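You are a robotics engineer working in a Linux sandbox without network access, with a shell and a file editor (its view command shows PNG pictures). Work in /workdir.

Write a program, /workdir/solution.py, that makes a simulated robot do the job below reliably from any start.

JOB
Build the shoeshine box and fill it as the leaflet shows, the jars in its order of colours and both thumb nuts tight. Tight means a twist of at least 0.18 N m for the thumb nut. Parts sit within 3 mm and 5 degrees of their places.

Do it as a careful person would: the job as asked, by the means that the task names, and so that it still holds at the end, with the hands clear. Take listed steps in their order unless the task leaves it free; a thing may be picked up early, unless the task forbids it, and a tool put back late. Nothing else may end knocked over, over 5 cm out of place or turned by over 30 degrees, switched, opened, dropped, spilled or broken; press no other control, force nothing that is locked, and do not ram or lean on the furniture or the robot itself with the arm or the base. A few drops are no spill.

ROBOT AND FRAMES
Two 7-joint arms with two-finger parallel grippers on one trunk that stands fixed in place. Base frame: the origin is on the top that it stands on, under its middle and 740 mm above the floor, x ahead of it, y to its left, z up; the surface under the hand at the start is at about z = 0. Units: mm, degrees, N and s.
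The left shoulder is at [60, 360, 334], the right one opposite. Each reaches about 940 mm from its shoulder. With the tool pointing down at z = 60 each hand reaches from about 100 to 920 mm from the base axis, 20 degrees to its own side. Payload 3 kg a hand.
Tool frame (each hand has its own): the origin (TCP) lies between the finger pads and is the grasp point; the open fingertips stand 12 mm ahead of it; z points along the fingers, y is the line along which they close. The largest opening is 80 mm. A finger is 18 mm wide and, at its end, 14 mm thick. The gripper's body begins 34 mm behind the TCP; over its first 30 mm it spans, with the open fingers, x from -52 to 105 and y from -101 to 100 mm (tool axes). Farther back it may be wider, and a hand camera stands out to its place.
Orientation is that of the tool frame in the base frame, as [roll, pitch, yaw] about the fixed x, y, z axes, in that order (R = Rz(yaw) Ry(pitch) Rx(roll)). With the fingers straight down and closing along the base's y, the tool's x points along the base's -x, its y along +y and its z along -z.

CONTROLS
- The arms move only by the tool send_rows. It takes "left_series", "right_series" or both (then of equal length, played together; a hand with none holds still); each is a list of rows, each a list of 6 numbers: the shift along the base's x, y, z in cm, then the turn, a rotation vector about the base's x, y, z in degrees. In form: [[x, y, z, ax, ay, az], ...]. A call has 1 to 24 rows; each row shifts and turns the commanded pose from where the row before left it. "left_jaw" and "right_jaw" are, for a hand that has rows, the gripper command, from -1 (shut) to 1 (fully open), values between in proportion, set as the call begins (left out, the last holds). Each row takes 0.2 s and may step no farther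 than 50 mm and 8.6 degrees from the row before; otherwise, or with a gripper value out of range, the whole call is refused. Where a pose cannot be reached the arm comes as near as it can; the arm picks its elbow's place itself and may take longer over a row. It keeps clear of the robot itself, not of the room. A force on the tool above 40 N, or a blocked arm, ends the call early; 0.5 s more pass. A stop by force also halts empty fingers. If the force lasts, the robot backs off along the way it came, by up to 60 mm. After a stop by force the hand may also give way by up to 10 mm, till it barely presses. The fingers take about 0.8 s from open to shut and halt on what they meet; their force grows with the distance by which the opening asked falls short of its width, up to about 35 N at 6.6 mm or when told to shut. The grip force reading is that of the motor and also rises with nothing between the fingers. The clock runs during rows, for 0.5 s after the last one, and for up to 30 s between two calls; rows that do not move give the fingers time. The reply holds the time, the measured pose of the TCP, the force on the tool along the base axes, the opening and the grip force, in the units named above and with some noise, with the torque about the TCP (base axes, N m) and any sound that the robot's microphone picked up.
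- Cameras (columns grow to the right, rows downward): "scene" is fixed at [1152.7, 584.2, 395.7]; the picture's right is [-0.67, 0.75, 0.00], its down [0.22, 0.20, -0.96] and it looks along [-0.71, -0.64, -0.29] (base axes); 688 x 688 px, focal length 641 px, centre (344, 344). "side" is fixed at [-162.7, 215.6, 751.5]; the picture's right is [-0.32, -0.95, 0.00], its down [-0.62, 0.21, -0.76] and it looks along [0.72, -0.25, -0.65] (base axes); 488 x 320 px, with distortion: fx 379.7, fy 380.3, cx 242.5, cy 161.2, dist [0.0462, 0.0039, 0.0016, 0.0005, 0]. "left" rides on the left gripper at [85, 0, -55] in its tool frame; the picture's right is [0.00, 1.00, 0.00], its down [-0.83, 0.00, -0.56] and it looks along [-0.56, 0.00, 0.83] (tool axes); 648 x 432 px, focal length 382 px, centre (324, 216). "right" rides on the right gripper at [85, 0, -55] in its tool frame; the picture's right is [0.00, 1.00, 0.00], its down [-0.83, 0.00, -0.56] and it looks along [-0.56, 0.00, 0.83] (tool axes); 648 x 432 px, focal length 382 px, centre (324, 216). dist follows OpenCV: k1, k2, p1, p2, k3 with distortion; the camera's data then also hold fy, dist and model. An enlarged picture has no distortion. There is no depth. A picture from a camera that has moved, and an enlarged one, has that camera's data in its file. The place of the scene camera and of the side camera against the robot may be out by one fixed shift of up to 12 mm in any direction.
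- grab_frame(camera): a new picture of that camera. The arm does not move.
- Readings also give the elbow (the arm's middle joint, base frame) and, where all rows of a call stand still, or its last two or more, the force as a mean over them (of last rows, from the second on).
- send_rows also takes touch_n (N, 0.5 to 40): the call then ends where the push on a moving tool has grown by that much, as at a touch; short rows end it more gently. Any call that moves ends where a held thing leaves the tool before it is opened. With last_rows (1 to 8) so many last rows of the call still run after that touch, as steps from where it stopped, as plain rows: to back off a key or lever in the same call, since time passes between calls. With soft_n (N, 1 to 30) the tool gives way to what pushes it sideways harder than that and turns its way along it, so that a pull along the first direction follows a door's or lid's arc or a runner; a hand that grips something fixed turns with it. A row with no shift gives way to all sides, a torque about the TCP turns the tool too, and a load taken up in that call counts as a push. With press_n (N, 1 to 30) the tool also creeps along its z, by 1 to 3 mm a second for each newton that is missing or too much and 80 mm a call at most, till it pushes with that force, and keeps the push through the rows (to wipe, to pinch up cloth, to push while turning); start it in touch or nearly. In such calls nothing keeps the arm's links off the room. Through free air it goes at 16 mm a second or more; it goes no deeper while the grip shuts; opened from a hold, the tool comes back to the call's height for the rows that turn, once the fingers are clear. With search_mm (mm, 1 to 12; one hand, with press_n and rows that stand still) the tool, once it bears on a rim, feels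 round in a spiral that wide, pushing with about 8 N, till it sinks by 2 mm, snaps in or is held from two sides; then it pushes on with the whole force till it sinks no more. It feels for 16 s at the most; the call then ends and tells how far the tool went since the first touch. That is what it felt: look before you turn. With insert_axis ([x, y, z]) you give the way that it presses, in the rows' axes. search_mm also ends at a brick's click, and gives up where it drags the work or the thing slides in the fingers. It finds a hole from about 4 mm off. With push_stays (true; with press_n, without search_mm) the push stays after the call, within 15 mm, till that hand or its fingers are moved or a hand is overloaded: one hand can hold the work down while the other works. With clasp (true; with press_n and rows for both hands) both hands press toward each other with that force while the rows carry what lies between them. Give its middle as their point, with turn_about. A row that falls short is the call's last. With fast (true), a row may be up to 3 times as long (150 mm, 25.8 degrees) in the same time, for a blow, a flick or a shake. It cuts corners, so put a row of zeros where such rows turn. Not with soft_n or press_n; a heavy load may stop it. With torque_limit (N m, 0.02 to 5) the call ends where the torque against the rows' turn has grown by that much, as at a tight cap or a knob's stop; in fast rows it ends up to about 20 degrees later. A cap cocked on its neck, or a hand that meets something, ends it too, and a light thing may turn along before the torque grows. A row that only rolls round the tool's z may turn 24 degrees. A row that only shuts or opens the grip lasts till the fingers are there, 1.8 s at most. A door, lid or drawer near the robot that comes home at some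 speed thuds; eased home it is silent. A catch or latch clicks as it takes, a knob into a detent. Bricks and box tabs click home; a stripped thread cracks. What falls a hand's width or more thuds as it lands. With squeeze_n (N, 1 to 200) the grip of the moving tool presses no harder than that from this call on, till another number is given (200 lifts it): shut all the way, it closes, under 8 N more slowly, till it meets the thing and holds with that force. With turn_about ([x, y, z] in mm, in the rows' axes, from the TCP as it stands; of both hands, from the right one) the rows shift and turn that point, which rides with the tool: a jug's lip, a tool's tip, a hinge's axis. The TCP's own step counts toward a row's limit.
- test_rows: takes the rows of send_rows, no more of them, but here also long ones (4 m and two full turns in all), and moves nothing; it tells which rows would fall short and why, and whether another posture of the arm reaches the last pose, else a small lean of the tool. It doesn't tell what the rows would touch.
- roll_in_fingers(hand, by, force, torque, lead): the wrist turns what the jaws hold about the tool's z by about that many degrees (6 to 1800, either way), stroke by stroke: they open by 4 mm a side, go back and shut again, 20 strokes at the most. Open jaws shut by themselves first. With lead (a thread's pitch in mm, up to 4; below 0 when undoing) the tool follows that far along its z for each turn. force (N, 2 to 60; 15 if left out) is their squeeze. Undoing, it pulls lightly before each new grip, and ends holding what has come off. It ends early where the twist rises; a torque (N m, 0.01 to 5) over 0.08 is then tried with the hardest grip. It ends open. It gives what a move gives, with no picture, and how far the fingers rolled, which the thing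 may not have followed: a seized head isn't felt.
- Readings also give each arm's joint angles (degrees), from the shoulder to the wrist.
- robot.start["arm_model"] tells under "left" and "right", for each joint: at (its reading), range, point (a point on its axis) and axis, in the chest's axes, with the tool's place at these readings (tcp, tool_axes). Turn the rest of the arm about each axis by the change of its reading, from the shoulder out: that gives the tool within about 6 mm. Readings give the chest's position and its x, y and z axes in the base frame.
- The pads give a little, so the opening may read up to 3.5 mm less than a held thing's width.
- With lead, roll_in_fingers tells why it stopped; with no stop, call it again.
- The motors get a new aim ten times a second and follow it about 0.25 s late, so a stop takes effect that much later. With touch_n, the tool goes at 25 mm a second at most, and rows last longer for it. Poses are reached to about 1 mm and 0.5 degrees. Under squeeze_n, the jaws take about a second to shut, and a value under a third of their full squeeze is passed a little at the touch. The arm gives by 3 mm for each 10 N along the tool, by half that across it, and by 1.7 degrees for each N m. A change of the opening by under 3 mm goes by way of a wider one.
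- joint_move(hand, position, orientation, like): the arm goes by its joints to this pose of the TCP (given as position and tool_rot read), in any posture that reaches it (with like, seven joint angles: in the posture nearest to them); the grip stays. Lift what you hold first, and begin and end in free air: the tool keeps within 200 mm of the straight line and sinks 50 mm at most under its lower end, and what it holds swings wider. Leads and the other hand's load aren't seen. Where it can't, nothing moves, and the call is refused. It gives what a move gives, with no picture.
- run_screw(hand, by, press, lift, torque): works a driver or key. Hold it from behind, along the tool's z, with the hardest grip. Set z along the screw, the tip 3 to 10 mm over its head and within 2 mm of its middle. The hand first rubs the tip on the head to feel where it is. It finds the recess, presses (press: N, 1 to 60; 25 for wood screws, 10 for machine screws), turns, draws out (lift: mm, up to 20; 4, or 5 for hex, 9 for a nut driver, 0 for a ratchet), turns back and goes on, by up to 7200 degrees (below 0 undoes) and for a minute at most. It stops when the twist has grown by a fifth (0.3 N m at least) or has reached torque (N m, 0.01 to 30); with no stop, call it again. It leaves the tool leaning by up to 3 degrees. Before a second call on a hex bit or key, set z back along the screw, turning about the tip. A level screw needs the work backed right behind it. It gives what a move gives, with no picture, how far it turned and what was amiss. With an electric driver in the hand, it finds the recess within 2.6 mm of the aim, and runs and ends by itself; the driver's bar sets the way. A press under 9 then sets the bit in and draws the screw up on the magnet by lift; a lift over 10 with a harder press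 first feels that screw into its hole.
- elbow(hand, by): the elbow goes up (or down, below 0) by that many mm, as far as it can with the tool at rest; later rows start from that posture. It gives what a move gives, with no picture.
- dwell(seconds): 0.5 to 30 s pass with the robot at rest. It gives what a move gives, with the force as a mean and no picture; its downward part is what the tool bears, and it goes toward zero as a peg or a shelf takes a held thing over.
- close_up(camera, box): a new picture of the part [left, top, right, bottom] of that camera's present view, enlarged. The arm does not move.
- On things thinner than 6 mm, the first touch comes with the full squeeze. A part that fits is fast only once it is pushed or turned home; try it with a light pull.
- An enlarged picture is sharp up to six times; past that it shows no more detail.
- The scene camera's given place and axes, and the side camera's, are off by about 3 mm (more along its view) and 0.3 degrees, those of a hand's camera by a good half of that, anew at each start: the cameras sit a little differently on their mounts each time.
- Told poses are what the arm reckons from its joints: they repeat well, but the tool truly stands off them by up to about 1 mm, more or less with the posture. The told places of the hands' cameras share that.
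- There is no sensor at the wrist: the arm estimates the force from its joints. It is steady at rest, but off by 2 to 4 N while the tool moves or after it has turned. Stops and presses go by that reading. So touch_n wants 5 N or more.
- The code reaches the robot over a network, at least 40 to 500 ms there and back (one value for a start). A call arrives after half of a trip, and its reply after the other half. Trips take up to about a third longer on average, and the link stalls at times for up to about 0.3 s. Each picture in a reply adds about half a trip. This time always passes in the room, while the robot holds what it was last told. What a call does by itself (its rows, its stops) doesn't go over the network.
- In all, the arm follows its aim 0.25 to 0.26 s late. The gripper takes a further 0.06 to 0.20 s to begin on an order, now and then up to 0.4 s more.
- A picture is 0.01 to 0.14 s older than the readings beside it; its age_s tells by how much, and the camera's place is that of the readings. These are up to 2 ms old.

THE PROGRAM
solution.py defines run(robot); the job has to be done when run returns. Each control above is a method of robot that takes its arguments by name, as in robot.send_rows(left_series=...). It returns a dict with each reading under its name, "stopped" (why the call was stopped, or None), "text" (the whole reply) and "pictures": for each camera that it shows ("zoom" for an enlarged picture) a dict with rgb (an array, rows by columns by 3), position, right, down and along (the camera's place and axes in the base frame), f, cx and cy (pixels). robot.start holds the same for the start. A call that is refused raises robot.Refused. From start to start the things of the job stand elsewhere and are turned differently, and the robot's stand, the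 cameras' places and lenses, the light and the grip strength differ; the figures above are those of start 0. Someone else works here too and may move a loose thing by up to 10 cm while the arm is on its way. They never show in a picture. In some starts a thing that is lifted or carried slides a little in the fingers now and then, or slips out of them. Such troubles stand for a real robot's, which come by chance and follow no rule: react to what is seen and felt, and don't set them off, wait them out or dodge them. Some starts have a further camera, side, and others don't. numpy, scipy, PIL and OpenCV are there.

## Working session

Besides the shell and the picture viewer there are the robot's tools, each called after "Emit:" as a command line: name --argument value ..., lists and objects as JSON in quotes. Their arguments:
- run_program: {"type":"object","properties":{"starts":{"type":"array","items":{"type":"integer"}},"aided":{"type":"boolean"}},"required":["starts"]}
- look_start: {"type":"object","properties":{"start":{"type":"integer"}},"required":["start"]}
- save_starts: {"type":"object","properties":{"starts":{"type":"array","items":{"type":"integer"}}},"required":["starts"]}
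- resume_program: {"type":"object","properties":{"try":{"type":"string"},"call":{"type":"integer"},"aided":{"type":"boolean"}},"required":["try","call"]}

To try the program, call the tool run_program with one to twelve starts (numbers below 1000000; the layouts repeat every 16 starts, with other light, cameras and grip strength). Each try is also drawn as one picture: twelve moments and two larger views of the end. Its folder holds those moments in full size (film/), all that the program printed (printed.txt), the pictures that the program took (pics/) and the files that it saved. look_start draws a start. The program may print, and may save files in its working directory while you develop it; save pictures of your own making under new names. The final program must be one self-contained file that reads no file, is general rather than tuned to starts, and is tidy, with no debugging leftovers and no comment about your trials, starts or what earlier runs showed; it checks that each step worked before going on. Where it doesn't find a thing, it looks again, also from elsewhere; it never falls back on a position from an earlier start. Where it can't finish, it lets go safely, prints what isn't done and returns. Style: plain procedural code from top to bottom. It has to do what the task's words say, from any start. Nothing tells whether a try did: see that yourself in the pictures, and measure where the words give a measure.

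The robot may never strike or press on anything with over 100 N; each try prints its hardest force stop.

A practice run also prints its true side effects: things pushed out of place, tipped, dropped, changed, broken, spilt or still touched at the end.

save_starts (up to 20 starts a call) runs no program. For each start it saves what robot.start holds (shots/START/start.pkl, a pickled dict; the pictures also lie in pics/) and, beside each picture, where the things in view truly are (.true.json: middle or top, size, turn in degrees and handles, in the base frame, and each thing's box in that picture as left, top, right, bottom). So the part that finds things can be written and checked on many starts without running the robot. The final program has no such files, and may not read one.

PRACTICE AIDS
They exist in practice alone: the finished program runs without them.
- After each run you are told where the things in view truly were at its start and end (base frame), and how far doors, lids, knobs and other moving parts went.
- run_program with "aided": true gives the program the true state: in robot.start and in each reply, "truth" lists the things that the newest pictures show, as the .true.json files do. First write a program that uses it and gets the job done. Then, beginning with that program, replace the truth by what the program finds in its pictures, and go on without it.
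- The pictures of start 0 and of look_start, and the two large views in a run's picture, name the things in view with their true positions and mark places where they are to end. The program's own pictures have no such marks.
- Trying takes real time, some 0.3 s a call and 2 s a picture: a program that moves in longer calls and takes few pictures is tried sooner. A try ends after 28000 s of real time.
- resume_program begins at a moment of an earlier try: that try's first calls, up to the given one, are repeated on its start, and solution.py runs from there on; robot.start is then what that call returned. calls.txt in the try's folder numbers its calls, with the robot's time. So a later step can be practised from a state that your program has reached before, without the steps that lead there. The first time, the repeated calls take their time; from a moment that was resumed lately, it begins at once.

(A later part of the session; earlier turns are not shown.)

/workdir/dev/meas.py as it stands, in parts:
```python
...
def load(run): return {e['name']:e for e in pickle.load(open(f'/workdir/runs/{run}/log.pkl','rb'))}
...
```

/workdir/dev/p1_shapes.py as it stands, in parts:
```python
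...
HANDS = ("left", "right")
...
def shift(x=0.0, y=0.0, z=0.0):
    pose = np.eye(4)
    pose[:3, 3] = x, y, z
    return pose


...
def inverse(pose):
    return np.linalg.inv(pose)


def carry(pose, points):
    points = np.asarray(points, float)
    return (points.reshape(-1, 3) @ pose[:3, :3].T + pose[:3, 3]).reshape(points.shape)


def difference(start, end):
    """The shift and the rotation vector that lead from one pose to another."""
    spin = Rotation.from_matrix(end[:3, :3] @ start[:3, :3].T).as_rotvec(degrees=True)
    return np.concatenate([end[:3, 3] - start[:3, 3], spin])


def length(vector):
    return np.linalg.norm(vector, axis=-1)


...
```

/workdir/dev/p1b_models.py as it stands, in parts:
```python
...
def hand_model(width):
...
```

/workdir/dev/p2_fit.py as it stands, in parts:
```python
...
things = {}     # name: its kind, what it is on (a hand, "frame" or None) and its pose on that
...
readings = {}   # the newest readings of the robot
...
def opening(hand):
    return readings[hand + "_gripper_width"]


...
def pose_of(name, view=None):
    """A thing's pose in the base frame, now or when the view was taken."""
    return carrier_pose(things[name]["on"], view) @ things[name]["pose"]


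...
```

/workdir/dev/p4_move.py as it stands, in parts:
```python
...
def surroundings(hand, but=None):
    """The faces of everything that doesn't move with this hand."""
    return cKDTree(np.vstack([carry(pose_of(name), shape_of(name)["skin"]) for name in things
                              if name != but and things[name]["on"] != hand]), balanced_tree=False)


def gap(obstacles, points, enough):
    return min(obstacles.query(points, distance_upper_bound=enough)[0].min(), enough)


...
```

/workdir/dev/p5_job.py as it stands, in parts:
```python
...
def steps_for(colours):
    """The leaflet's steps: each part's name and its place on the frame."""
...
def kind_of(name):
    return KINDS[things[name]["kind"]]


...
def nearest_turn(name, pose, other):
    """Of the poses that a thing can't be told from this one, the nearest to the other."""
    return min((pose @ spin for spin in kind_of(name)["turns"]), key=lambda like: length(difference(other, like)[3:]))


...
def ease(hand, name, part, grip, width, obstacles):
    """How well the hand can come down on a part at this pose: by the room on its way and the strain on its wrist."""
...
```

```bash
cd /workdir/dev; cat p1_shapes.py p1b_models.py p2_fit.py
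```

```text
"""Builds the shoeshine box and fills it as its leaflet shows.

Every part is found and measured by fitting a wire model of it to the edges in
the cameras' pictures. Poses are 4 x 4 matrices; units are mm, degrees and N.
"""
from contextlib import suppress
from functools import lru_cache
from itertools import product

import cv2
import numpy as np
from scipy.spatial import ConvexHull, cKDTree
from scipy.spatial.transform import Rotation

HANDS = ("left", "right")


# ---------------------------------------------------------------- poses

def shift(x=0.0, y=0.0, z=0.0):
    pose = np.eye(4)
    pose[:3, 3] = x, y, z
    return pose


def turn(x=0.0, y=0.0, z=0.0):
    pose = np.eye(4)
    pose[:3, :3] = Rotation.from_rotvec([x, y, z], degrees=True).as_matrix()
    return pose


def inverse(pose):
    return np.linalg.inv(pose)


def carry(pose, points):
    points = np.asarray(points, float)
    return (points.reshape(-1, 3) @ pose[:3, :3].T + pose[:3, 3]).reshape(points.shape)


def difference(start, end):
    """The shift and the rotation vector that lead from one pose to another."""
    spin = Rotation.from_matrix(end[:3, :3] @ start[:3, :3].T).as_rotvec(degrees=True)
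    return np.concatenate([end[:3, 3] - start[:3, 3], spin])


def length(vector):
    return np.linalg.norm(vector, axis=-1)


def heading(pose):
    return np.degrees(np.arctan2(pose[1, 0], pose[0, 0]))


def lean(pose):
    return np.degrees(np.arccos(np.clip(pose[2, 2], -1, 1)))


# ---------------------------------------------------------------- wire models
# A piece is (lines, tubes, solids): straight edges, upright cylinders whose
# outline depends on the view, and the corners of convex bodies that hide things.

def loop(outline, z):
    corners = [(x, y, z) for x, y in outline]
    return list(zip(corners, corners[1:] + corners[:1])), [], []


def circle(x, y, radius, sides=32):
    angles = np.arange(sides) * 2 * np.pi / sides
    return [(x + radius * np.cos(a), y + radius * np.sin(a)) for a in angles]


def rectangle(x0, x1, y0, y1):
    return [(x0, y0), (x1, y0), (x1, y1), (x0, y1)]


def bulk(outline, z0, z1):
    return [], [], [[(x, y, z) for x, y in outline for z in (z0, z1)]]


def prism(outline, z0, z1):
    uprights = [((x, y, z0), (x, y, z1)) for x, y in outline]
    return loop(outline, z0)[0] + loop(outline, z1)[0] + uprights, [], bulk(outline, z0, z1)[2]


def tube(x, y, radius, z0, z1):
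    return [], [(x, y, radius, z0, z1)], bulk(circle(x, y, radius, 20), z0, z1)[2]


def board(outlines):
    """An upright board with a bevel round its top and its foot; outlines are (half length, half width, height)."""
    rings = [np.add(outlines[0], (-1, -1, -1)), *outlines, np.add(outlines[-1], (-1, -1, 1))]
    corners = np.array([[(*corner, z) for corner in rectangle(-x, x, -y, y)] for x, y, z in rings])
    lines = [line for k in (0, 1, -2, -1) for line in zip(corners[k], np.roll(corners[k], 1, axis=0))]
    return lines + list(zip(corners[1:-2].reshape(-1, 3), corners[2:-1].reshape(-1, 3))), [], [corners.reshape(-1, 3)]


def stood_up(piece, angle):
    lines, _, solids = piece
    return list(carry(turn(x=angle), lines)), [], [carry(turn(x=angle), s) for s in solids]


def skin(corners):
    """Points some 3 mm apart on the faces of a convex body."""
    points = []
    for a, b, c in corners[ConvexHull(corners).simplices]:
        u, v = np.meshgrid(*(np.linspace(0, 1, int(length(side) / 3) + 2) for side in (b - a, c - a)))
        inside = u + v <= 1
        points.append(a + np.outer(u[inside], b - a) + np.outer(v[inside], c - a))
    points = np.vstack(points)
    return points[np.unique((points // 3) @ [1, 1e3, 1e6], return_index=True)[1]]


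def sample(lines):
    """Points under 1 mm apart on straight lines, with their directions and the lengths that they stand for."""
    starts, ends = np.array(lines, float).reshape(-1, 2, 3).transpose(1, 0, 2)
    sizes = length(ends - starts)
    counts = (sizes / 0.83).astype(int) + 1
    line = np.repeat(np.arange(len(sizes)), counts)
    shares = (np.cumsum(counts)[line] - np.arange(len(line)) - 0.5) / counts[line]
    runs = (ends - starts)[line]
    return ends[line] - shares[:, None] * runs, runs / sizes[line, None], (sizes / counts)[line]


def model(pieces, rounded=None):
    """Joins pieces; rounded is a convex body without edges that shows only its outline."""
    solids = [np.array(solid, float) for piece in pieces for solid in piece[2]]
    return {"edges": sample([line for piece in pieces for line in piece[0]]),
            "tubes": [t for piece in pieces for t in piece[1]], "rounded": rounded,
            "solids": [np.unique(ConvexHull(s).equations.round(4), axis=0) for s in solids],
            "corners": np.vstack(solids), "skin": np.vstack([skin(solid) for solid in solids])}


def frame_model():
    post = [(0, 0), (22, 0), (22, 7.55), (15, 7.55), (15, 14.35), (22, 14.35),
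            (22, 22), (14.35, 22), (14.35, 15), (7.55, 15), (7.55, 22), (0, 22)]
    blocks = [(0, 22, 0, 7.55), (0, 7.55, 0, 22), (0, 15, 0, 15), (14.35, 22, 14.35, 22)]
    pieces = [board([(140, 86, 1), (140, 86, 13)])]
    for sx in (-1, 1):
        pieces += [tube(sx * 112, 0, 3, 14, 160), loop(circle(sx * 112, 0, 3), 147)]
        for sy in (-1, 1):
            outlines = [[(sx * (140 - x), sy * (86 - y)) for x, y in outline]
                        for outline in [post] + [rectangle(*block) for block in blocks]]
            pieces += [tube(sx * 104, sy * 36, 3, 14, 22), (prism(outlines[0], 14, 70)[0], [], [])]
            pieces += [bulk(outline, 14, 70) for outline in outlines[1:]]
    return model(pieces)


def plate_model(half_length, half_width, height, holes, pockets=()):
    outlines = [circle(x, 0, radius) for x, radius in holes] + list(pockets)
    return model([prism(rectangle(-half_length, half_length, -half_width, half_width), 0, height)]
                 + [loop(outline, height) for outline in outlines])


def brush_model():
    angles = np.radians([90 * quarter + a for quarter in range(4) for a in np.linspace(0.01, 89.99, 6)])
    ways = np.column_stack([np.cos(angles), np.sin(angles)])
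    middles = np.sign(ways) * (48.4, 6)
    back = np.array([(x, y, z) for z, radius in ((22, 13), (23, 14), (34, 14), (37, 13.5), (39.2, 12), (40, 10))
                     for x, y in middles + radius * ways])
    return model([([], [], [back]), bulk(middles + 10 * ways, 0, 22)], back)


def dauber_model():
    tuft = np.array([(x, y, z) for radius, z in ((10.3, 86.3), (11.5, 101.5)) for x, y in circle(0, 0, radius, 24)])
    return model([tube(0, 0, 5.8, 0, 78), loop(circle(0, 0, 5.8), 0.3), tube(0, 0, 12.4, 78, 86),
                  loop(circle(0, 0, 12.4), 78), loop(circle(0, 0, 12.4), 86), ([], [], [tuft])], tuft)


def footrest_model():
    half = [(-72, 0), (-66, 15), (-57, 20), (-48, 21), (-18, 16.2), (30, 27.7), (54, 24), (66, 13.5)]
    sole = half + [(72, 0)] + [(x, -y) for x, y in half[:0:-1]]
    ribs = [(-62.3, 14), (-53.7, 17), (-45, 17), (-36.3, 15.5), (3.9, 17.7), (12.9, 19.8),
            (21.9, 22), (30.9, 23.8), (39.9, 22.7), (48.9, 21.3), (57.9, 17.3)]
    pieces = [loop(sole, 31.25), loop(sole, 23.2)]
    pieces += [loop(rectangle(x - 1.25, x + 1.25, -y, y), 32) for x, y in ribs]
    for side in (-1, 1):
        pieces += [bulk([(x, y) for x, y in sole if side * (x + 18) >= 0], 23.2, 31.25),
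                   tube(35 * side, 0, 8.5, 10.5, 24), tube(35 * side, 0, 3.8, 0, 10.5)]
    return model(pieces)


@lru_cache(maxsize=64)
def hand_model(width):
    pieces = [bulk(rectangle(-21, 21, -101, 101), -100, -34), bulk(rectangle(-53, -29, -18, 18), -80, -43),
              bulk(rectangle(70, 110, -13, 13), -80, -48), bulk(circle(0, 0, 50, 12), -220, -100)]
    edges = [[(8.7, 9.5, -5.5), (8.7, 9.5, 10)], [(8.7, 14.47, -5.5), (8.7, 14.3, 10)],
             [(8.7, 1, 10.05), (8.7, 9, 10.05)], [(8.7, 8.07, -5.5), (-8, 8.07, -5.5)],
             [(-8.7, 1, -5.5), (-8.7, 8, -5.5)], [(8.7, 15.86, -5.5), (10.5, 25.1, -22)]]
    pad = bulk(rectangle(-8.7, 8.7, 0, 14.4), -5.5, 11.5)[2][0]
    shank = [(side * x, y, z) for side in (-1, 1) for x, y, z in
             [(8.7, 8.1, -5.5), (8.7, 15.8, -5.5), (10.5, 18, -22), (10.5, 25, -22), (10.5, 18, -34), (10.5, 25, -34)]]
    for side in (-1, 1):
        finger = np.diag([1, side, 1, 1]) @ shift(y=width / 2)
        pieces.append((list(carry(finger, edges)), [], [carry(finger, pad), carry(finger, shank)]))
    return model(pieces)


LEAFLET_SLOPE = 60.5
MODELS = {
    "frame": frame_model(),
    "jar holder": plate_model(114, 28, 16, [(-104, 3.25), (-68, 23.3), (0, 23.3), (68, 23.3), (104, 3.25)]),
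    "brush holder": plate_model(114, 28, 16, [(-104, 3.25), (-85, 6.25), (85, 6.25), (104, 3.25)],
                                [rectangle(-63.5, 63.5, -21, 21)]),
    "top bar": plate_model(136, 22, 12, [(-112, 3.3), (-35, 4), (35, 4), (112, 3.3)]),
    "side panel": model([board([(124, 3, 1), (124, 3, 49)])]),
    "end panel": model([board([(70.5, 3, 1), (70.5, 3, 60), (24.5, 3, 121)])]),
    "jar": model([tube(0, 0, 22.7, 0, 32), tube(0, 0, 22.5, 33, 47.4), loop(circle(0, 0, 22.5, 48), 47.4),
                  loop(circle(0, 0, 22.7, 48), 8.6), loop(circle(0, 0, 22.7, 48), 27)]),
    "dauber": dauber_model(),
    "brush": brush_model(),
    "nut": model([prism(circle(0, 0, 13.45, 12), 5, 14), loop(circle(0, 0, 3), 14), tube(0, 0, 7, 0, 5)]),
    "footrest": footrest_model(),
    "leaflet": model([stood_up(piece, LEAFLET_SLOPE) for piece in (
        (loop(rectangle(-211, 211, 0, 299), 0)[0], [], bulk(rectangle(-211, 211, 0, 299), -3, 0)[2]),
        loop(rectangle(71, 182, 13.5, 81.5), 0))]),
}


# ---------------------------------------------------------------- what is known

things = {}     # name: its kind, what it is on (a hand, "frame" or None) and its pose on that
mounts = {}     # camera: how it truly sits, against its told place
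readings = {}   # the newest readings of the robot


def tool_pose(hand):
    pose = shift(*readings[hand + "_position"])
    pose[:3, :3] = Rotation.from_euler("xyz", readings[hand + "_tool_rot"], degrees=True).as_matrix()
    return pose


def opening(hand):
    return readings[hand + "_gripper_width"]


def carrier_pose(carrier, view=None):
    if carrier in HANDS:
        return view["tools"][carrier] if view else tool_pose(carrier)
    return things[carrier]["pose"] if carrier else np.eye(4)


def pose_of(name, view=None):
    """A thing's pose in the base frame, now or when the view was taken."""
    return carrier_pose(things[name]["on"], view) @ things[name]["pose"]


def shape_of(name, view=None):
    thing = things[name]
    if thing["kind"] == "hand":
        return hand_model(round(view["openings"][thing["on"]] if view else opening(thing["on"])))
    return MODELS[thing["kind"]]


def attach(name, carrier):
    """From now on the thing moves with that carrier."""
    things[name].update(pose=inverse(carrier_pose(carrier)) @ pose_of(name), on=carrier)


# ---------------------------------------------------------------- pictures

CAMERA_PLACE = np.array([85.0, 0.0, -55.0])
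CAMERA_SLANT = 34.2
CAMERA_SEAT = shift(*CAMERA_PLACE) @ turn(y=-CAMERA_SLANT) @ turn(z=90)


def make_view(picture, camera):
    told = shift(*picture["position"])
    told[:3, :3] = Rotation.from_matrix(np.column_stack([picture[k] for k in ("right", "down", "along")])).as_matrix()
    if camera in HANDS:
        told = tool_pose(camera) @ CAMERA_SEAT
    image = cv2.GaussianBlur(np.asarray(picture["rgb"], np.float32), (0, 0), 0.7)
    smooth = cv2.blur(image, (1, 7))
    return {"camera": camera, "image": image, "grain": np.median(length(smooth[:, 2:] - smooth[:, :-2])) / 2,
            "f": picture["f"], "centre": np.array([picture["cx"], picture["cy"]]) - 0.5, "told": told,
            "tools": {hand: tool_pose(hand) for hand in HANDS}, "openings": {hand: opening(hand) for hand in HANDS}}


def eye_pose(view):
    return view["told"] @ mounts[view["camera"]]


def project(view, points):
    """Pixels and depths of points."""
    local = carry(inverse(eye_pose(view)), points)
    depth = np.maximum(local[..., 2], 1e-3)
    return view["centre"] + view["f"] * local[..., :2] / depth[..., None], depth


def in_picture(view, pixels, margin=3):
    inside = (pixels >= margin) & (pixels < np.array(view["image"].shape[1::-1]) - 1 - margin)
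    return inside[..., 0] & inside[..., 1]


def colours_at(view, pixels):
    pixels = pixels.astype(np.float32)
    return cv2.remap(view["image"], pixels[..., 0], pixels[..., 1], cv2.INTER_LINEAR, borderMode=cv2.BORDER_REPLICATE)


def hidden(points, eye, shape, pose, margin):
    """Which points the shape, grown by the margin, hides from the eye."""
    points, eye = carry(inverse(pose), points), carry(inverse(pose), eye)
    result = np.zeros(len(points), bool)
    for planes in shape["solids"]:
        outside = points @ planes[:, :3].T + planes[:, 3] - margin
        slope = (eye - points) @ planes[:, :3].T + 1e-9
        crossing = -outside / slope
        enters = np.where(slope < 0, crossing, 0).max(axis=1).clip(0)
        leaves = np.where(slope > 0, crossing, 1).min(axis=1)
        result |= (enters < leaves) & (leaves < 1)
    return result


def wire(shape, pose, eye):
    """Points, directions and lengths of a shape's edge samples, with its outlines as the eye sees them."""
    lines, local = [], carry(inverse(pose), eye)
    for x, y, radius, z0, z1 in shape["tubes"]:
        distance = np.hypot(local[0] - x, local[1] - y)
        if distance > radius:
            angles = np.arctan2(local[1] - y, local[0] - x) + np.array([-1, 1]) * np.arccos(radius / distance)
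            lines += [[(x + radius * np.cos(a), y + radius * np.sin(a), z) for z in (z0, z1)] for a in angles]
    if shape["rounded"] is not None:
        rays = shape["rounded"] - local
        rays = rays @ np.linalg.svd(rays.mean(axis=0)[None])[2].T
        ring = shape["rounded"][ConvexHull(rays[:, 1:] / rays[:, :1]).vertices]
        lines += zip(ring, np.roll(ring, 1, axis=0))
    points, tangents, spans = map(np.concatenate, zip(shape["edges"], sample(lines)))
    return carry(pose, points), tangents @ pose[:3, :3].T, spans


def covered(view, points, name, by_itself):
    """Which of a thing's points other things hide in the view."""
    pixels = project(view, points)[0]
    result = np.zeros(len(points), bool)
    for other in things:
        shape, pose = shape_of(other, view), pose_of(other, view)
        corners, depth = project(view, carry(pose, shape["corners"]))
        near = np.all((pixels > corners.min(0) - 9) & (pixels < corners.max(0) + 9), axis=1) | (depth.min() < 1)
        near &= ~result
        if near.any() and (by_itself or other != name):
            margin = -0.12 if other == name else 0.6 if things[other]["kind"] == "hand" else -0.3
            result[near] = hidden(points[near], eye_pose(view)[:3, 3], shape, pose, margin)
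    return result


def visible_edges(view, name):
    """A thing's edge samples that the view shows, some five pixels apart; those of a rare direction are worth more."""
    points, tangents, spans = wire(shape_of(name, view), pose_of(name, view), eye_pose(view)[:3, 3])
    pixels, depth = project(view, points)
    along = project(view, points + 0.1 * tangents)[0] - pixels
    run = length(along) * 10 * spans
    index = np.flatnonzero((np.diff(np.cumsum(run) // 5, prepend=0) > 0) & in_picture(view, pixels) & (depth > 20))
    index = index[~covered(view, points[index], name, True)]
    along = along[index] / length(along[index])[:, None]
    scale = view["f"] / depth[index]
    extent = np.maximum(run[index], 5) / scale
    alike = np.square(np.square(np.square(along @ along.T))) @ extent
    return {"points": points[index], "pixels": pixels[index], "along": along, "across": along[:, ::-1] * [1, -1],
            "scale": scale, "extent": extent, "worth": extent * np.sqrt(60 / (alike + 8))}


def faintest(view, colours):
    """The change of colour a pixel below which grain and shading can pass for an edge."""
    return 0.4 + 2 * view["grain"] + 0.016 * colours.mean(axis=-1)


def edge_candidates(view, edges, reach):
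    """Offsets (pixels) and strengths (0 to 1) of the picture's edges across each sample, within reach (mm)."""
    half = int(min(reach * edges["scale"].max(), 70)) + 4
    steps = np.arange(-half, half + 1)
    lines = edges["pixels"][:, None] + steps[:, None] * edges["across"][:, None]
    profile = np.mean([colours_at(view, lines + side * edges["along"][:, None]) for side in (-3, -1.5, 0, 1.5, 3)], 0)
    slope = length(profile[:, 2:] - profile[:, :-2]) / 2
    before, here, after = slope[:, :-2], slope[:, 1:-1], slope[:, 2:]
    offsets = steps[2:-2] + (0.5 * (after - before) / np.maximum(2 * here - before - after, 1e-6)).clip(-0.5, 0.5)
    contrast = here / faintest(view, profile[:, 2:-2])
    rival = cv2.dilate(here, np.ones((1, 9), np.uint8))
    strength = contrast ** 3 / (1 + contrast ** 3) * (here / (rival + 1e-6)) ** 2
    strength *= (here >= before) & (here > after) & in_picture(view, lines[:, 2:-2], 1)
    return offsets, strength


def support(view, name, slack=0.5):
    """The share of a thing's visible edges that the picture bears out, and their length (mm)."""
    edges = visible_edges(view, name)
    if len(edges["points"]) < 4:
        return 0.0, 0.0
    offsets, strength = edge_candidates(view, edges, 2 * slack)
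    width = np.hypot(slack * edges["scale"], 0.8)[:, None]
    found = (strength * np.exp(-0.5 * (offsets / width) ** 2)).max(axis=1)
    return float(np.average(found, weights=edges["worth"])), float(edges["extent"].sum())


# ---------------------------------------------------------------- fitting models to pictures

def edge_equations(view, name, unknowns, reach):
    """How each unknown moves a thing's edge samples across the picture, and what lies there."""
    edges = visible_edges(view, name)
    if len(edges["points"]) < 3:
        return None
    slant = ((edges["pixels"] - view["centre"]) * edges["across"]).sum(axis=1) / view["f"]
    pull = edges["scale"][:, None] * np.column_stack([edges["across"], -slant]) @ eye_pose(view)[:3, :3].T
    rows = np.zeros((len(pull), len(unknowns), 6))
    for column, mover in enumerate(unknowns):
        if mover in (name, things[name]["on"], view["camera"]):
            sign, axes = (1, pose_of(mover, view)) if mover in things else (-1, eye_pose(view))
            arm, force = carry(inverse(axes), edges["points"]), pull @ axes[:3, :3]
            rows[:, column] = sign * np.hstack([force, np.radians(np.cross(arm, force))])
    offsets, strength = edge_candidates(view, edges, reach)
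    return {"rows": rows.reshape(len(pull), -1), "offsets": offsets, "strength": strength,
            "scale": edges["scale"], "share": edges["worth"] / (12 + 15 / edges["scale"])}


def fit(views, spreads, reach):
    """Moves things (and the scene camera) till the wire models lie on the pictures' edges.

    spreads tells for each how far it may be off: three shifts and three turns, in its own axes.
    Returns how unsure each of these still is.
    """
    unknowns = list(spreads)
    names = [name for name, thing in things.items() if name in spreads or thing["on"] in spreads] or list(things)
    stiffness = 1 / np.concatenate([spreads[name] for name in unknowns]) ** 2
    total = np.zeros(len(stiffness))
    for span in (reach, max(reach / 2.5, 1.0), 0.8):
        blocks = [edge_equations(view, name, unknowns, span) for view in views for name in names]
        step = np.zeros(len(total))
        for blur in np.geomspace(span / 2, max(span / 8, 0.15), 10):
            matrix, vector = np.diag(stiffness), -stiffness * total
            for block in filter(None, blocks):
                width = np.hypot(blur * block["scale"], 0.7)[:, None]
                miss = block["offsets"] - (block["rows"] @ step)[:, None]
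                votes = block["strength"] * np.exp(-0.5 * (miss / width) ** 2)
                vote = votes.sum(axis=1) + 1e-9
                weight = vote / (vote + 0.25) * block["share"] / ((0.15 * block["scale"]) ** 2 + 0.35 ** 2)
                matrix += block["rows"].T @ (weight[:, None] * block["rows"])
                vector += block["rows"].T @ (weight * (votes * block["offsets"]).sum(axis=1) / vote)
            step = np.linalg.solve(matrix, vector)
        total += step
        for name, change in zip(unknowns, step.reshape(-1, 6)):
            store, key = (things[name], "pose") if name in things else (mounts, name)
            store[key] = store[key] @ shift(*change[:3]) @ turn(*change[3:])
    return dict(zip(unknowns, np.sqrt(np.diag(np.linalg.inv(matrix))).reshape(-1, 6)))
```

```bash
cd /workdir/dev; cat hook.py x_drop.py t_loc.py rep.py ev.sh; cat /tmp/o.py; grep -n COLOURS *.py
```

```text
# ================= development hooks =================
import re,pickle,copy,time,traceback
np.set_printoptions(suppress=True,linewidth=220,precision=2)
LOG=[];CNT=[0]
class Spy:
    def __init__(s,r): s.r=r; s.start=r.start; s.Refused=r.Refused
    def __getattr__(s,k):
        f=getattr(s.r,k)
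        def g(**a):
            r=f(**a); CNT[0]+=1
            if 'left the tool' in r['text']: EVENTS.append(f'#{CNT[0]} LOST')
            if 'leant' in r['text']: EVENTS.append(f'#{CNT[0]} LEANT')
            if k not in('grab_frame','close_up','test_rows'):
                h=a.get('hand') or ('left' if 'left_series' in a else 'right')
                o={x:(round(y,2) if isinstance(y,float) else y) for x,y in a.items() if 'series' not in x and x!='hand'}
                print(f"    #{CNT[0]} {r['time_s']:.0f}s {k[:4]} {h[0]}{len(a.get(h+'_series',[]))}",o or '',np.array(r[h+'_position']),np.array(r[h+'_tool_rot']),'F',np.array(r[h+'_ft_force']),'w',r[h+'_gripper_width'],'E%.0f'%r[h+'_elbow'][1],'J%.0f'%r[h+'_joint angles'][2],*[re.sub(r': the force on the tool changed by as much.*',' touch',l) for l in r['text'].split('\n') if not l.startswith(('left_','right_','chest','time','taken')) and 'joints allow' not in l])
            return r
        return g
_mv=make_view
def make_view(p,c):
    v=_mv(p,c); v['call']=CNT[0]; v['jpg']=cv2.imencode('.png',np.asarray(p['rgb']))[1]; return v
def _light(v): return {k:x for k,x in v.items() if k not in('image','maps')}
_fit=fit; QUIET=[0]
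def fit(views,spreads,reach):
    before=copy.deepcopy((things,mounts)); r=_fit(views,spreads,reach)
    if not QUIET[0]:
        LOG.append(dict(views=[_light(v) for v in views],before=before,after=copy.deepcopy((things,mounts)),spreads=spreads,reach=reach,readings=dict(readings)))
        print(f"   fit{len(LOG)-1}",'; '.join(f"{n} d{difference(np.eye(4),inverse(before[0][n]['pose'])@things[n]['pose']).round(1)} s{r[n][:3].max():.2f} {[round(support(v,n)[0],2) for v in views]}" for n in spreads if n in things and max(spreads[n])>.02))
    return r
def quiet(name):
    f=globals()[name]
    def g(*a,**k):
        QUIET[0]+=1
        try: return f(*a,**k)
        finally: QUIET[0]-=1
    globals()[name]=g
for _n in('calibrate_mount','calibrate_scene'): quiet(_n)
_sob=settle_on_best
def settle_on_best(views,name,poses,spread,reach):
    before=copy.deepcopy((things,mounts)); QUIET[0]+=1
    try: r=_sob(views,name,poses,spread,reach)
    finally: QUIET[0]-=1
    LOG.append(dict(views=[_light(v) for v in views],before=before,after=copy.deepcopy((things,mounts)),name=name,poses=poses,spread=spread,reach=reach,readings=dict(readings)))
    if things[name]['on'] in HANDS and length(difference(before[0][name]['pose'],things[name]['pose']))>5: EVENTS.append(f'#{CNT[0]} slid {name}')
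    print(f"   best{len(LOG)-1} {name} on {things[name]['on']} L={r:.2f} d{difference(np.eye(4),inverse(before[0][name]['pose'])@things[name]['pose']).round(1)} at {pose_of(name)[:3,3].round(0)} lean {lean(pose_of(name)):.0f}")
    return r
EVENTS=[]
def watch(fn,bad):
    f=globals()[fn]
    def g(*a,**k):
        r=f(*a,**k); t=f"{fn}({','.join(x for x in a if isinstance(x,str))})={round(r,2) if isinstance(r,float) else r}"
        if fn=='inspect': t+=str(difference(np.eye(4),inverse(a[3])@things[a[2]]['pose']).round(1))
        print('  >',t)
        if bad(r): EVENTS.append(f'#{CNT[0]} '+t)
        return r
    globals()[fn]=g
for _n in('take','put','tighten'): watch(_n,lambda r:not r)
watch('inspect',lambda r:not r[0]); watch('set_down',lambda r:True)
watch('locate',lambda r:True); watch('measure',lambda r:not r or r<.4)
_lo=feel_round
def feel_round(robot,hand,sway):
    EVENTS.append(f'#{CNT[0]} sway '+list(STATES)[-1].split()[-2:][0][:3])
    return _lo(robot,hand,sway)
_st=stroke; TW=[]
def stroke(robot,hand,angle):
    r=_st(robot,hand,angle); print('  > twist',angle,round(r[0],2)); return r
_pg=plan_grip
def plan_grip(robot,hand,name,*a):
    t=time.process_time(); r=_pg(robot,hand,name,*a)
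    if not r: print('  > plan',hand,'NONE'); EVENTS.append(name+' noplan'); return r
    k=[g is r[0] for g in kind_of(name)['grips']].index(True)
    print(f'  > plan {hand} grip {k} {"via home" if r[2] is None else ""} in {time.process_time()-t:.1f}s')
    if k and things[name]['kind'] not in('jar','top bar','footrest'): EVENTS.append(f'{name} grip{k}')
    return r
_install=install;STATES={}
def install(robot,name,*a,**k):
    print('==',name,'after call',CNT[0]); STATES[name]=(CNT[0],copy.deepcopy((things,mounts)))
    if name==globals().get('STOP_AT'): raise KeyboardInterrupt
    return _install(robot,name,*a,**k)
_run=run
import contextlib
def run(robot):
    with open('trace.txt','w') as f, contextlib.redirect_stdout(f):
        try: globals().get('experiment',_run)(Spy(robot))
        except KeyboardInterrupt: pass
        except Exception: print(traceback.format_exc()); EVENTS.append('CRASH')
    pickle.dump(dict(log=LOG,states=STATES),open('log.pkl','wb'))
    print('last:',list(STATES)[-1:],re.sub(r' +',' ','; '.join(EVENTS).replace('=False','').replace('=True','').replace('left,','').replace('right,',''))[:400])
# deliberate drops, to practise the recovery
RNG=None; ARMED=[None]; RES=[]
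DROP=globals().get('DROP',('holder','jar','brush','dauber','panel','bar','nut','footrest'))
def tighten(robot,name,place): return True
_put=put
def put(robot,hand,name,place):
    if name not in DONE and any(d in name for d in DROP) and RNG.random()<globals().get('PDROP',1): ARMED[0]=name
    DONE.add(name); r=_put(robot,hand,name,place); ARMED[0]=None; return r
DONE=set(); _send=send
def send(robot,hand,steps,**o):
    if not ARMED[0]: return _send(robot,hand,steps,**o)
    if len(steps)<3 or RNG.random()<0.3: return _send(robot,hand,steps,**o)
    name=ARMED[0]; ARMED[0]=None; k=RNG.integers(0,len(steps)-1)
    _send(robot,hand,steps[:k]); _send(robot,hand,steps[k:k+2],**jaw(hand,opening(hand)+5)); robot.dwell(seconds=1); _send(robot,hand,[np.zeros(6)]*2,**jaw(hand,0))
    print('DROP',name,'at',tool_pose(hand)[:3,3]); RES.append([name,CNT[0]]); return 'left'
_look=look_over
def look_over(robot,*a):
    r=_look(robot,*a)
    if RES and 'truth' in readings:
        n=list(STATES)[-1]; key=n.replace('first ','').replace('second ','')
        T=[t for t in readings['truth'] if t['name'].replace(' shoe cream','').replace('buffing ','').replace('thumb ','')==key]
        print('  TRUE',[(t['centre'],t['yaw'],t['tilt']) for t in T])
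        for v in r: v['truth']=T
    return r
_inst=install
def install(robot,name,place):
    global RNG
    if RNG is None: RNG=np.random.default_rng(int(abs(robot.start['left_position'][0]*1000+robot.start['right_position'][1]*10)))
    ok=_inst(robot,name,place)
    if RES and RES[-1][0]==name: RES[-1].append(ok); print('RESULT',RES[-1])
    EVENTS[:]=[e for e in EVENTS if 'LEANT' in e]+[f'{r[0].replace("first ","1").replace("second ","2")}@{r[1]}{"+" if r[-1] is True else " FAIL"}' for r in RES]
    if not ok and ('holder' in name or 'bar' in name or 'panel' in name): raise KeyboardInterrupt
    return True
exec(open('off.py').read())
import re
for run in sys.argv[1:]:
    entry(run,20); log=_L[run]['log']; seq=[]; seen=set()
    for l in open(f'../runs/{run}/trace.txt'):
        m=re.match(r'\s+best(\d+) .* L=([\d.]+)',l)
        if m: seq.append((int(m[1]),m[2]))
        if '> put' in l or '> take' in l or '> inspect' in l: seq=[]
        if '> locate' in l and seq:
            V,e=entry(run,seq[-1][0]); n=e['name']; T=V[0].get('truth')
            if not T or n=='frame': continue
            c=carry(pose_of(n),middle_of(n)); t=min(T,key=lambda t:length(c-t['centre']))
            key=(n,tuple(np.round(c/8)),tuple(np.round(np.array(t['centre'])/8)))
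            if key in seen: continue
            seen.add(key)
            print(run[-1],seq[-1][0],n[-10:],'T' if 'True' in l else 'F',' '.join(s[1][1:] for s in seq[-5:]),f'err {length(c-t["centre"]):.0f} lean {lean(pose_of(n)):.0f}/{t["tilt"]} z {t["centre"][2]:.0f}')
def rep(f,*pairs):
    s=open('/workdir/dev/'+f).read()
    for a,b in zip(pairs[::2],pairs[1::2]):
        assert s.count(a)==1,(f,a,s.count(a))
        s=s.replace(a,b)
    open('/workdir/dev/'+f,'w').write(s)
def redef(f,name,new):
    import re
    s=open('/workdir/dev/'+f).read()
    m=re.search(r'^def '+name+r'\(.*?(?=^\S|\Z)',s,re.S|re.M); assert m,name
    s=s[:m.start()]+(new.strip('\n')+'\n\n\n' if new else '')+s[m.end():]
    open('/workdir/dev/'+f,'w').write(s)
python3 tr.py $1 $2 $3 '==|DROP|TRUE|RESULT|> (plan|take|put|locate|inspect|set_d)' | uniq | cut -c1-130 | awk '!/TRUE/{print;next} $0!=p{print;p=$0}' | tr '\n' ';' | sed 's/;==/\n==/g; s/first //g; s/second //g; s/right,//g; s/left,//g; s/([a-z ]*)=/=/g; s/ > / /g; s/\.0//g; s/np\.//g; s/True_*/T/g; s/False_*/F/g; s/ in [0-9.]*s//g; s/ ;/;/g'; echo
DROP=('bar','nut','footrest')
p5_job.py:76:COLOURS = ("black", "red", "blue")
t_acc.py:27:        place=dict(steps_for(COLOURS))[n]; P=inverse(pose_of('frame')@place)@T@things[n]['pose']
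t_bias.py:2:P=dict(steps_for(COLOURS)); R={}
t_plan.py:8:    for name,place in steps_for(COLOURS):
t_replan.py:21:            place=dict(steps_for(COLOURS))[name]; t0=time.time()
```

```bash
cd /workdir/dev; cat tr.py; python3 tr.py 029_7 496 516 | cut -c1-260; cat off.py | head -60
```

```text
import sys,re
# tr.py RUN first last [regex]
run,a,b=sys.argv[1],int(sys.argv[2]),int(sys.argv[3]); pat=sys.argv[4] if len(sys.argv)>4 else '.'
n=0
for l in open(f'/workdir/runs/{run.replace("_","_start") if "start" not in run else run}/trace.txt'):
    m=re.match(r'\s+#(\d+)',l)
    if m: n=int(m[1])
    if a<=n<=b and re.search(pat,l) and not (pat=='.' and re.match(r'\s+fit\d+ [^f]|\s+fit\d+ first|\s+fit\d+ foot',l)):
        l=re.sub(r'\s+',' ',l).replace('[ ','[').replace(' ]',']').replace('send ','').replace("'",'').replace('left_','').replace('right_','').replace('. ',' ').replace('.]',']')
        if m: l=re.sub(r'F \[(.*?)\]',lambda k:'' if max(abs(float(x)) for x in k[1].split())<6 else k[0],l)
        print(l[:210])
 #496 954s r2 [637.5 -290.4 190.7] [179.5 -0.2 -102.8]  w 37.8 E-327 J-9 stops so far: 1, the hardest at 40 N 
 #497 956s r9 [636.5 -290.5 67.4] [-179.8 0 -102.9]  w 37.8 E-315 J-6 stops so far: 1, the hardest at 40 N 
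 best273 first nut on None L=0.79 d[-0.6 -0.5 -0.5 0 0.1 -2.9] at [637 -290 9] lean 0 
 #499 960s r13 {touch_n: 10} [637.1 -289.1 23.7] [-179.9 0 -105.8]  w 37.8 E-310 J-6 stops so far: 1, the hardest at 40 N 
 best274 first nut on None L=0.79 d[0.5 -0.3 0.3 -0 0 0.7] at [637 -290 9] lean 0 
 #501 962s r2 {jaw: -1.0} [637.1 -289.2 23.9] [-179.9 0 -106.3]  w 25.4 E-309 J-6 stops so far: 1, the hardest at 40 N 
 #502 964s r6 [637.3 -289.5 53.9] [-179.8 0.1 -106.2]  w 25.4 E-309 J-8 stops so far: 1, the hardest at 40 N 
 > take(right,first nut)=True 
 #503 967s r8 [618 -245.6 195.7] [-179.9 0.2 -105.8]  w 25.4 E-320 J-8 stops so far: 1, the hardest at 40 N 
 #504 968s r2 {jaw: -0.24} [589.9 -182.7 195.1] [-179.8 0.1 -105.8]  w 30.5 E-308 J-5 heard: thud stops so far: 1, the hardest at 40 N 
 #505 970s dwel r0 {seconds: 1} [590.1 -183.1 195.1] [-179.9 0.2 -105.8]  w 30.5 E-308 J-5 stops so far: 1, the hardest at 40 N 
 #506 971s r2 {jaw: -1.0} [590.1 -183.1 195.1] [-179.9 0.2 -105.8]  w 0.0 E-308 J-5 stops so far: 1, the hardest at 40 N 
DROP first nut at [590.1 -183.1 195.1] 
 > put(right,first nut)=False 
 #508 974s r6 [589.8 -183.6 316.5] [-179.9 0.2 -105.7]  w 0.0 E-329 J-4 stops so far: 1, the hardest at 40 N 
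 #509 980s r14 {jaw: 1.0} [674.2 -222 314.3] [170.3 -41.6 -174]  w 80.0 E-324 J38 stops so far: 1, the hardest at 40 N 
 #510 982s join r0 {position: [674.2, -222.0, 314.3], orientation: [170.3, -41.6, -174.0], like: [35.1, 63.1, 0.0, 27.2, -12.8, 133.0, 20.1]} [673.9 -221.6 313.9] [170.5 -41.6 -173.9]  w 80.0 E-321 J21 stops so
 #513 984s r1 [671.7 -222.1 326] [170 -41.3 -173.7]  w 80.0 E-320 J21 stops so far: 1, the hardest at 40 N 
 #514 985s r6 {jaw: 1.0} [671.6 -222.2 326.2] [170 -41.4 -173.7]  w 80.0 E-320 J21 right hand out of reach, approached as far as the arm can: row 1 (row 1: the arm is stretched; short by 5.0 mm and 1.0 degrees)
 #515 986s join r0 {position: [671.6, -222.2, 326.2], orientation: [170.0, -41.4, -173.7], like: [23.1, 60.9, 0.0, 25.5, -0.3, 134.2, 16.5]} [671.2 -222.5 325.7] [170.3 -41.5 -173.9]  w 80.0 E-320 J19 stops so 
 TRUE [([637.0, -341.0, 16.0], -90.0, 0)] 
 best275 first nut on None L=0.90 d[40.3 53.7 -174.1 -0.3 -0 141.7] at [616 -245 6] lean 0 
 > locate(first nut)=True 
 > plan right grip 0 in 0.3s 
# offline helpers
import json,pickle,sys,time,glob,os
from PIL import Image
os.chdir('/workdir/dev'); sys.path.insert(0,'/workdir/dev')
exec(''.join(open(f).read() for f in ['p1_shapes.py','p1b_models.py','p2_fit.py','p3_find.py','p4_move.py','p5_job.py','dbg.py'] if os.path.exists(f)))
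from meas import save
np.set_printoptions(suppress=True,linewidth=200,precision=2)
def reset():
    for st in (things,mounts,readings): st.clear()
    mounts.update({c:np.eye(4) for c in (*HANDS,'scene')})
    things.update({h+' hand':{'kind':'hand','pose':np.eye(4),'on':h} for h in HANDS})
def old_survey(s):
    reset(); S=pickle.load(open(f'../runs/008_start{s}/survey.pkl','rb')); mounts.update(S['mounts']); V={}
    for k,v in S['views'].items():
        im=v['image'].astype(np.float32); sm=cv2.blur(im,(1,7))
        V[k]=dict(camera=v['camera'],image=im,grain=np.median(length(sm[:,2:]-sm[:,:-2]))/2,f=v['f'],centre=v['centre'],told=v['told']['eye'],tools={h:v['told'][h] for h in HANDS},openings={h:80 for h in HANDS})
    return V
KIND={'shine box frame':'frame','buffing brush':'brush','thumb nut':'nut'}
def truth_of(s):
    out={}
    for f in glob.glob(f'../shots/{s}/pics/*.true.json'):
        for t in json.load(open(f))['things']:
            n=KIND.get(t['name'],t['name']).replace(' shoe cream','')
            out[(n,tuple(t['centre']))]=shift(*t['centre'][:2],t['foot_top_z'][0])@turn(z=t['yaw'])
    return [(k[0],p) for k,p in out.items()]
import copy
def thaw(v):
    v=dict(v); v['image']=cv2.GaussianBlur(cv2.imdecode(v['jpg'],1).astype(np.float32),(0,0),0.7); return v
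_L={}
def entry(run,k,when='after'):
    if run not in _L: _L.clear(); _L[run]=pickle.load(open(glob.glob(f'../runs/{run}/log.pkl')[0],'rb'))
    e=_L[run]['log'][k]; reset(); t,m=copy.deepcopy(e[when]); things.clear(); things.update(t); mounts.update(m); readings.update(e['readings'])
    return [thaw(v) for v in e['views']],e
def survey_of(s):
    reset(); S=pickle.load(open(f'../runs/010_start{s}/survey.pkl','rb')); mounts.update(S['mounts'])
    for h in HANDS: readings[h+'_gripper_width']=80
    return {k:[thaw(v) for v in vs] for k,vs in S['views'].items()}
def ortho(v,P,u0,u1,w0,w1,s=6,g=5):
    u,w=np.meshgrid(np.arange(u0,u1,1/s),np.arange(w1,w0,-1/s))
    q=project(v,carry(P,np.stack([u,0*u,w],-1)))[0].astype(np.float32)
    im=cv2.remap(v['image'],q[...,0],q[...,1],cv2.INTER_CUBIC); im=(255*np.clip(im/np.percentile(im,99),0,1)**.7).astype(np.uint8); ov=im.copy()
    for k in range(-300,300,g):
        cv2.line(ov,(0,int((w1-k)*s)),(9999,int((w1-k)*s)),(0,255,255)); cv2.line(ov,(int((k-u0)*s),0),(int((k-u0)*s),9999),(0,255,255))
    im=cv2.addWeighted(im,.8,ov,.2,0)
    for k in range(-300,300,2*g): cv2.putText(im,str(k),(0,int((w1-k)*s)),0,.35,(255,255,0)); cv2.putText(im,str(k),(int((k-u0)*s),10),0,.35,(255,255,0))
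    return im
def facing(v,p):
    d=eye_pose(v)[:3,3]-p; return shift(*p)@turn(z=np.degrees(np.arctan2(d[1],d[0]))+90)
def remeasure(run,k,keep=None):
    global snap,zoom
    V,e=entry(run,k); log=_L[run]['log']; j=k-1
    while len(log[j]['views'])!=1: j-=1
    n=e['name']; entry(run,j,'before'); h=V[0]['camera']
    if keep: things.update(keep[0]); mounts.update(keep[1])
    snap=lambda r,c:V[0]; zoom=lambda r,c,p:V[1]
    s=measure(None,h,n,slid_poses(h,n),held_spread(n)) if things[n]['on']==h else measure(None,h,n,e['poses'],SEATED)
    return V,n,s
```

```bash
cd /workdir/dev; n=$(grep -m1 -n 'stops so far' ../runs/029_start7/trace.txt | sed 's/.*#\([0-9]*\).*/\1/'); echo $n; python3 tr.py 029_7 $((n-9)) $((n+3)) | sed 's/stops so far.*//' | cut -c1-230
```

```text
227
 #218 428s l14 [466.3 -94.2 160.4] [179.7 -14.7 89.4]  w 39.0 E202 J10 
 fit113 frame d[0.1 -0.1 -0 0 -0 -0] s0.29 [0.66] 
 fit114 frame d[-0.4 0.8 -0.1 -0.1 0.1 -0] s0.15 [0.75, 0.67] 
 best115 brush on left L=0.81 d[-6.9 0.3 -21.1 0.3 9.9 -0] at [466 -101 107] lean 10 
 > measure(left,brush)=0.81 
 #221 434s l12 [466.5 -95.7 89.8] [179.7 -24.8 89.6]  w 39.0 E162 J8 
 fit117 frame d[-0.1 0.1 0 0 0 0] s0.29 [0.64] 
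 fit118 frame d[0.7 -0.1 -0.5 -0.1 0.1 0] s0.11 [0.8, 0.64] 
 best119 brush on left L=0.90 d[-5.7 -0.2 -0.3 -0.3 7.8 0.1] at [467 -99 35] lean 8 
 > measure(left,brush)=0.91 
 #224 438s l2 [465.9 -98.2 90.4] [178.8 -32.7 90.1]  w 39.0 E142 J6 
 fit121 frame d[-0 0 0 0 0 -0] s0.29 [0.65] 
 fit122 frame d[-0.3 0.2 -0.1 -0 0.1 -0] s0.11 [0.69, 0.65] 
 best123 brush on left L=0.88 d[-5.8 -0.2 -0.8 -0.2 8.1 -0.2] at [467 -100 35] lean 8 
 > measure(left,brush)=0.91 
 #227 441s l5 [466.5 -100.9 93] [178.6 -39.4 90.4]  w 0.0 E126 J5 
 > put(left,brush)=False 
 #229 444s l8 [466 -100.6 315.4] [178.7 -39.5 90.3]  w 0.0 E157 J6 
 #230 446s l15 {jaw: 1.0} [491 -110.2 315.9] [177.7 -39.2 116.8]  w 79.6 E114 J0 left hand out of reach, approached as far as the arm can: row 6 (row 6: the arm is stretched; short by 6.0 mm and 5.0 degrees) st
```

```bash
cd /workdir/dev; grep -E '^\s+#(215|216|217|218|221|224|227) ' ../runs/029_start7/trace.txt | cut -c1-420;  python3 tr.py 029_7 230 250 '>|==|best' | cut -c1-160
```

```text
    #216 422s send l2 {'left_jaw': -1.0} [381.3 152.   41.7] [-179.9  -15.1   93.1] F [ 0.9 -0.9  0.5] w 39.7 E271 J2
    #217 424s send l6  [381.5 152.   71.4] [-179.9  -15.1   93.1] F [-0.4  0.5 -0.6] w 39.0 E286 J4
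    #218 428s send l14  [466.3 -94.2 160.4] [179.7 -14.7  89.4] F [ 1.6  0.4 -0.5] w 39.0 E202 J10
    #221 434s send l12  [466.5 -95.7  89.8] [179.7 -24.8  89.6] F [ 1.3 -0.7  0.3] w 39.0 E162 J8
    #224 438s send l2  [465.9 -98.2  90.4] [178.8 -32.7  90.1] F [ 1.4 -1.5  0.5] w 39.0 E142 J6
    #227 441s send l5  [ 466.5 -100.9   93. ] [178.6 -39.4  90.4] F [ 0.5 -1.3  0.8] w 0.0 E126 J5 stops so far: 1, the hardest at 40 N stopped in row 5 (left hand): the force on the tool passed its limit at 40 N (the readings are from after the stop); the commanded pose is now the measured one
 best125 brush on None L=0.94 d[0.5 1.6 -25.7 0.4 -1.8 1.7] at [466 -97 13] lean 0 
 > locate(brush)=True 
 > plan left grip 0 in 0.1s 
 best126 brush on None L=0.75 d[0.2 0.9 3.4 -0 0.1 -0.1] at [465 -96 12] lean 0 
 best127 brush on None L=0.96 d[0.1 0 0.2 -0 0 0.1] at [465 -96 13] lean 0 
 > take(left,brush)=True 
 best130 brush on left L=0.79 d[-0.3 0.3 0 0.3 0.2 -0.2] at [466 -94 69] lean 0 
 > measure(left,brush)=0.82 
 best134 brush on left L=0.84 d[-0 -0.3 0.1 -0.2 0 0.4] at [465 -96 36] lean 0 
 > measure(left,brush)=0.86 
```

```bash
cd /workdir/dev; export OMP_NUM_THREADS=1 OPENBLAS_NUM_THREADS=1; ls ../runs | sed 's/_start.*//' | uniq -c | tail -12; cat > t_room.py <<'E'
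exec(open('off.py').read())
P=dict(steps_for(("black","red","blue")))
for d in sorted(sum([glob.glob(f'../runs/{r}_start*') for r in sys.argv[1:]],[])):
    if not os.path.exists(d+'/log.pkl'): continue
    log=pickle.load(open(d+'/log.pkl','rb'))['log']; out=[]
    for k,e in enumerate(log):
        n=e.get('name')
        if n not in P or e['after'][0][n]['on'] not in HANDS: continue
        things.clear(); things.update(e['after'][0]); readings.update(e['readings']); h=things[n]['on']
        sw=difference(np.eye(4),things[n]['pose']@things[n]['grip']['pose'])
        if length(sw)<5: continue
        seat=nearest_turn(n,pose_of('frame')@P[n],pose_of(n)); ob=surroundings(h)
        part=shift(z=kind_of(n)['entry'])@seat; tool=part@inverse(things[n]['pose']); pts=hand_model(round(opening(h)))['skin']
        out.append(f"{k} {n.split()[-1]} dz{sw[2]:.0f} sw{sw[4]:.0f} gap{gap(ob,carry(tool,pts),30):.0f} e{ease(h,n,part,inverse(things[n]['pose']),round(opening(h)),ob):.0f}")
    out=[o for o in out if 'gap30' not in o or 'inf' in o]
    if out: print(d[8:],'; '.join(out))
E
python3 t_room.py 022 023 024 025 026 027 028 029 2>&1 | cut -c1-500
```

```text
      1 018
      1 019
      1 020
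      1 021
      1 022
      1 023
      6 024
      4 025
      6 026
      1 027
      6 028
      4 029
024_start49 221 panel dz10 sw0 gap17 e14; 225 panel dz10 sw0 gap17 e14; 229 panel dz10 sw0 gap17 e14
025_start1 214 dauber dz5 sw-3 gap16 e6; 218 dauber dz5 sw-3 gap16 e6; 226 dauber dz5 sw-3 gap16 e6; 230 dauber dz5 sw-3 gap16 e6; 238 dauber dz5 sw-3 gap16 e6; 242 dauber dz5 sw-3 gap16 e6; 250 dauber dz5 sw-4 gap16 e6; 254 dauber dz5 sw-4 gap16 e6; 258 dauber dz6 sw-3 gap16 e6; 374 panel dz-2 sw0 gap5 e-3; 378 panel dz-3 sw0 gap4 e-7; 382 panel dz-2 sw0 gap3 e-11
025_start2 199 dauber dz0 sw5 gap13 e12
025_start3 299 dauber dz9 sw2 gap18 e10; 303 dauber dz9 sw3 gap18 e10; 307 dauber dz10 sw3 gap18 e10; 311 dauber dz10 sw3 gap18 e10; 315 dauber dz10 sw3 gap18 e10; 319 dauber dz9 sw2 gap18 e10; 323 dauber dz10 sw3 gap18 e10; 327 dauber dz10 sw3 gap18 e10; 331 dauber dz10 sw3 gap18 e10; 335 dauber dz10 sw3 gap18 e10; 339 dauber dz10 sw3 gap18 e10; 343 dauber dz10 sw3 gap18 e10; 347 dauber dz10 sw3 gap18 e10; 351 dauber dz10 sw3 gap18 e10; 355 dauber dz10 sw3 gap18 e10; 359 dauber dz10 sw3 gap18 e
026_start60 188 panel dz9 sw0 gap17 e11; 192 panel dz10 sw0 gap18 e11; 196 panel dz9 sw1 gap18 e11
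028_start62 135 dauber dz7 sw-0 gap12 e8; 139 dauber dz7 sw0 gap12 e8; 143 dauber dz7 sw1 gap10 e7
028_start63 199 panel dz1 sw5 gap9 e11
029_start5 136 dauber dz5 sw-1 gap14 e10; 140 dauber dz5 sw-0 gap14 e10; 144 dauber dz5 sw-0 gap13 e10; 334 bar dz1 sw43 gap22 e14; 337 bar dz1 sw43 gap22 e14; 340 bar dz-0 sw46 gap17 e14; 343 bar dz2 sw46 gap19 e14; 346 bar dz3 sw47 gap17 e14; 349 bar dz3 sw47 gap17 e14; 352 bar dz3 sw47 gap17 e14; 355 bar dz2 sw47 gap17 e14; 358 bar dz2 sw47 gap17 e14
029_start6 32 holder dz7 sw2 gap9 e7; 35 holder dz6 sw2 gap9 e6; 38 holder dz6 sw1 gap9 e7; 41 holder dz6 sw1 gap9 e7; 44 holder dz6 sw2 gap10 e7; 47 holder dz7 sw1 gap10 e7; 50 holder dz7 sw2 gap10 e7; 53 holder dz6 sw2 gap10 e7; 56 holder dz6 sw1 gap10 e7; 70 holder dz2 sw6 gap2 e14; 74 holder dz2 sw6 gap2 e14
029_start7 115 brush dz21 sw-10 gap19 e14; 119 brush dz21 sw-18 gap10 e9; 123 brush dz21 sw-26 gap0 e-inf; 148 dauber dz9 sw-0 gap12 e9; 152 dauber dz9 sw1 gap12 e8; 156 dauber dz9 sw1 gap11 e8; 292 nut dz8 sw-1 gap16 e13; 296 nut dz8 sw-1 gap16 e13
```

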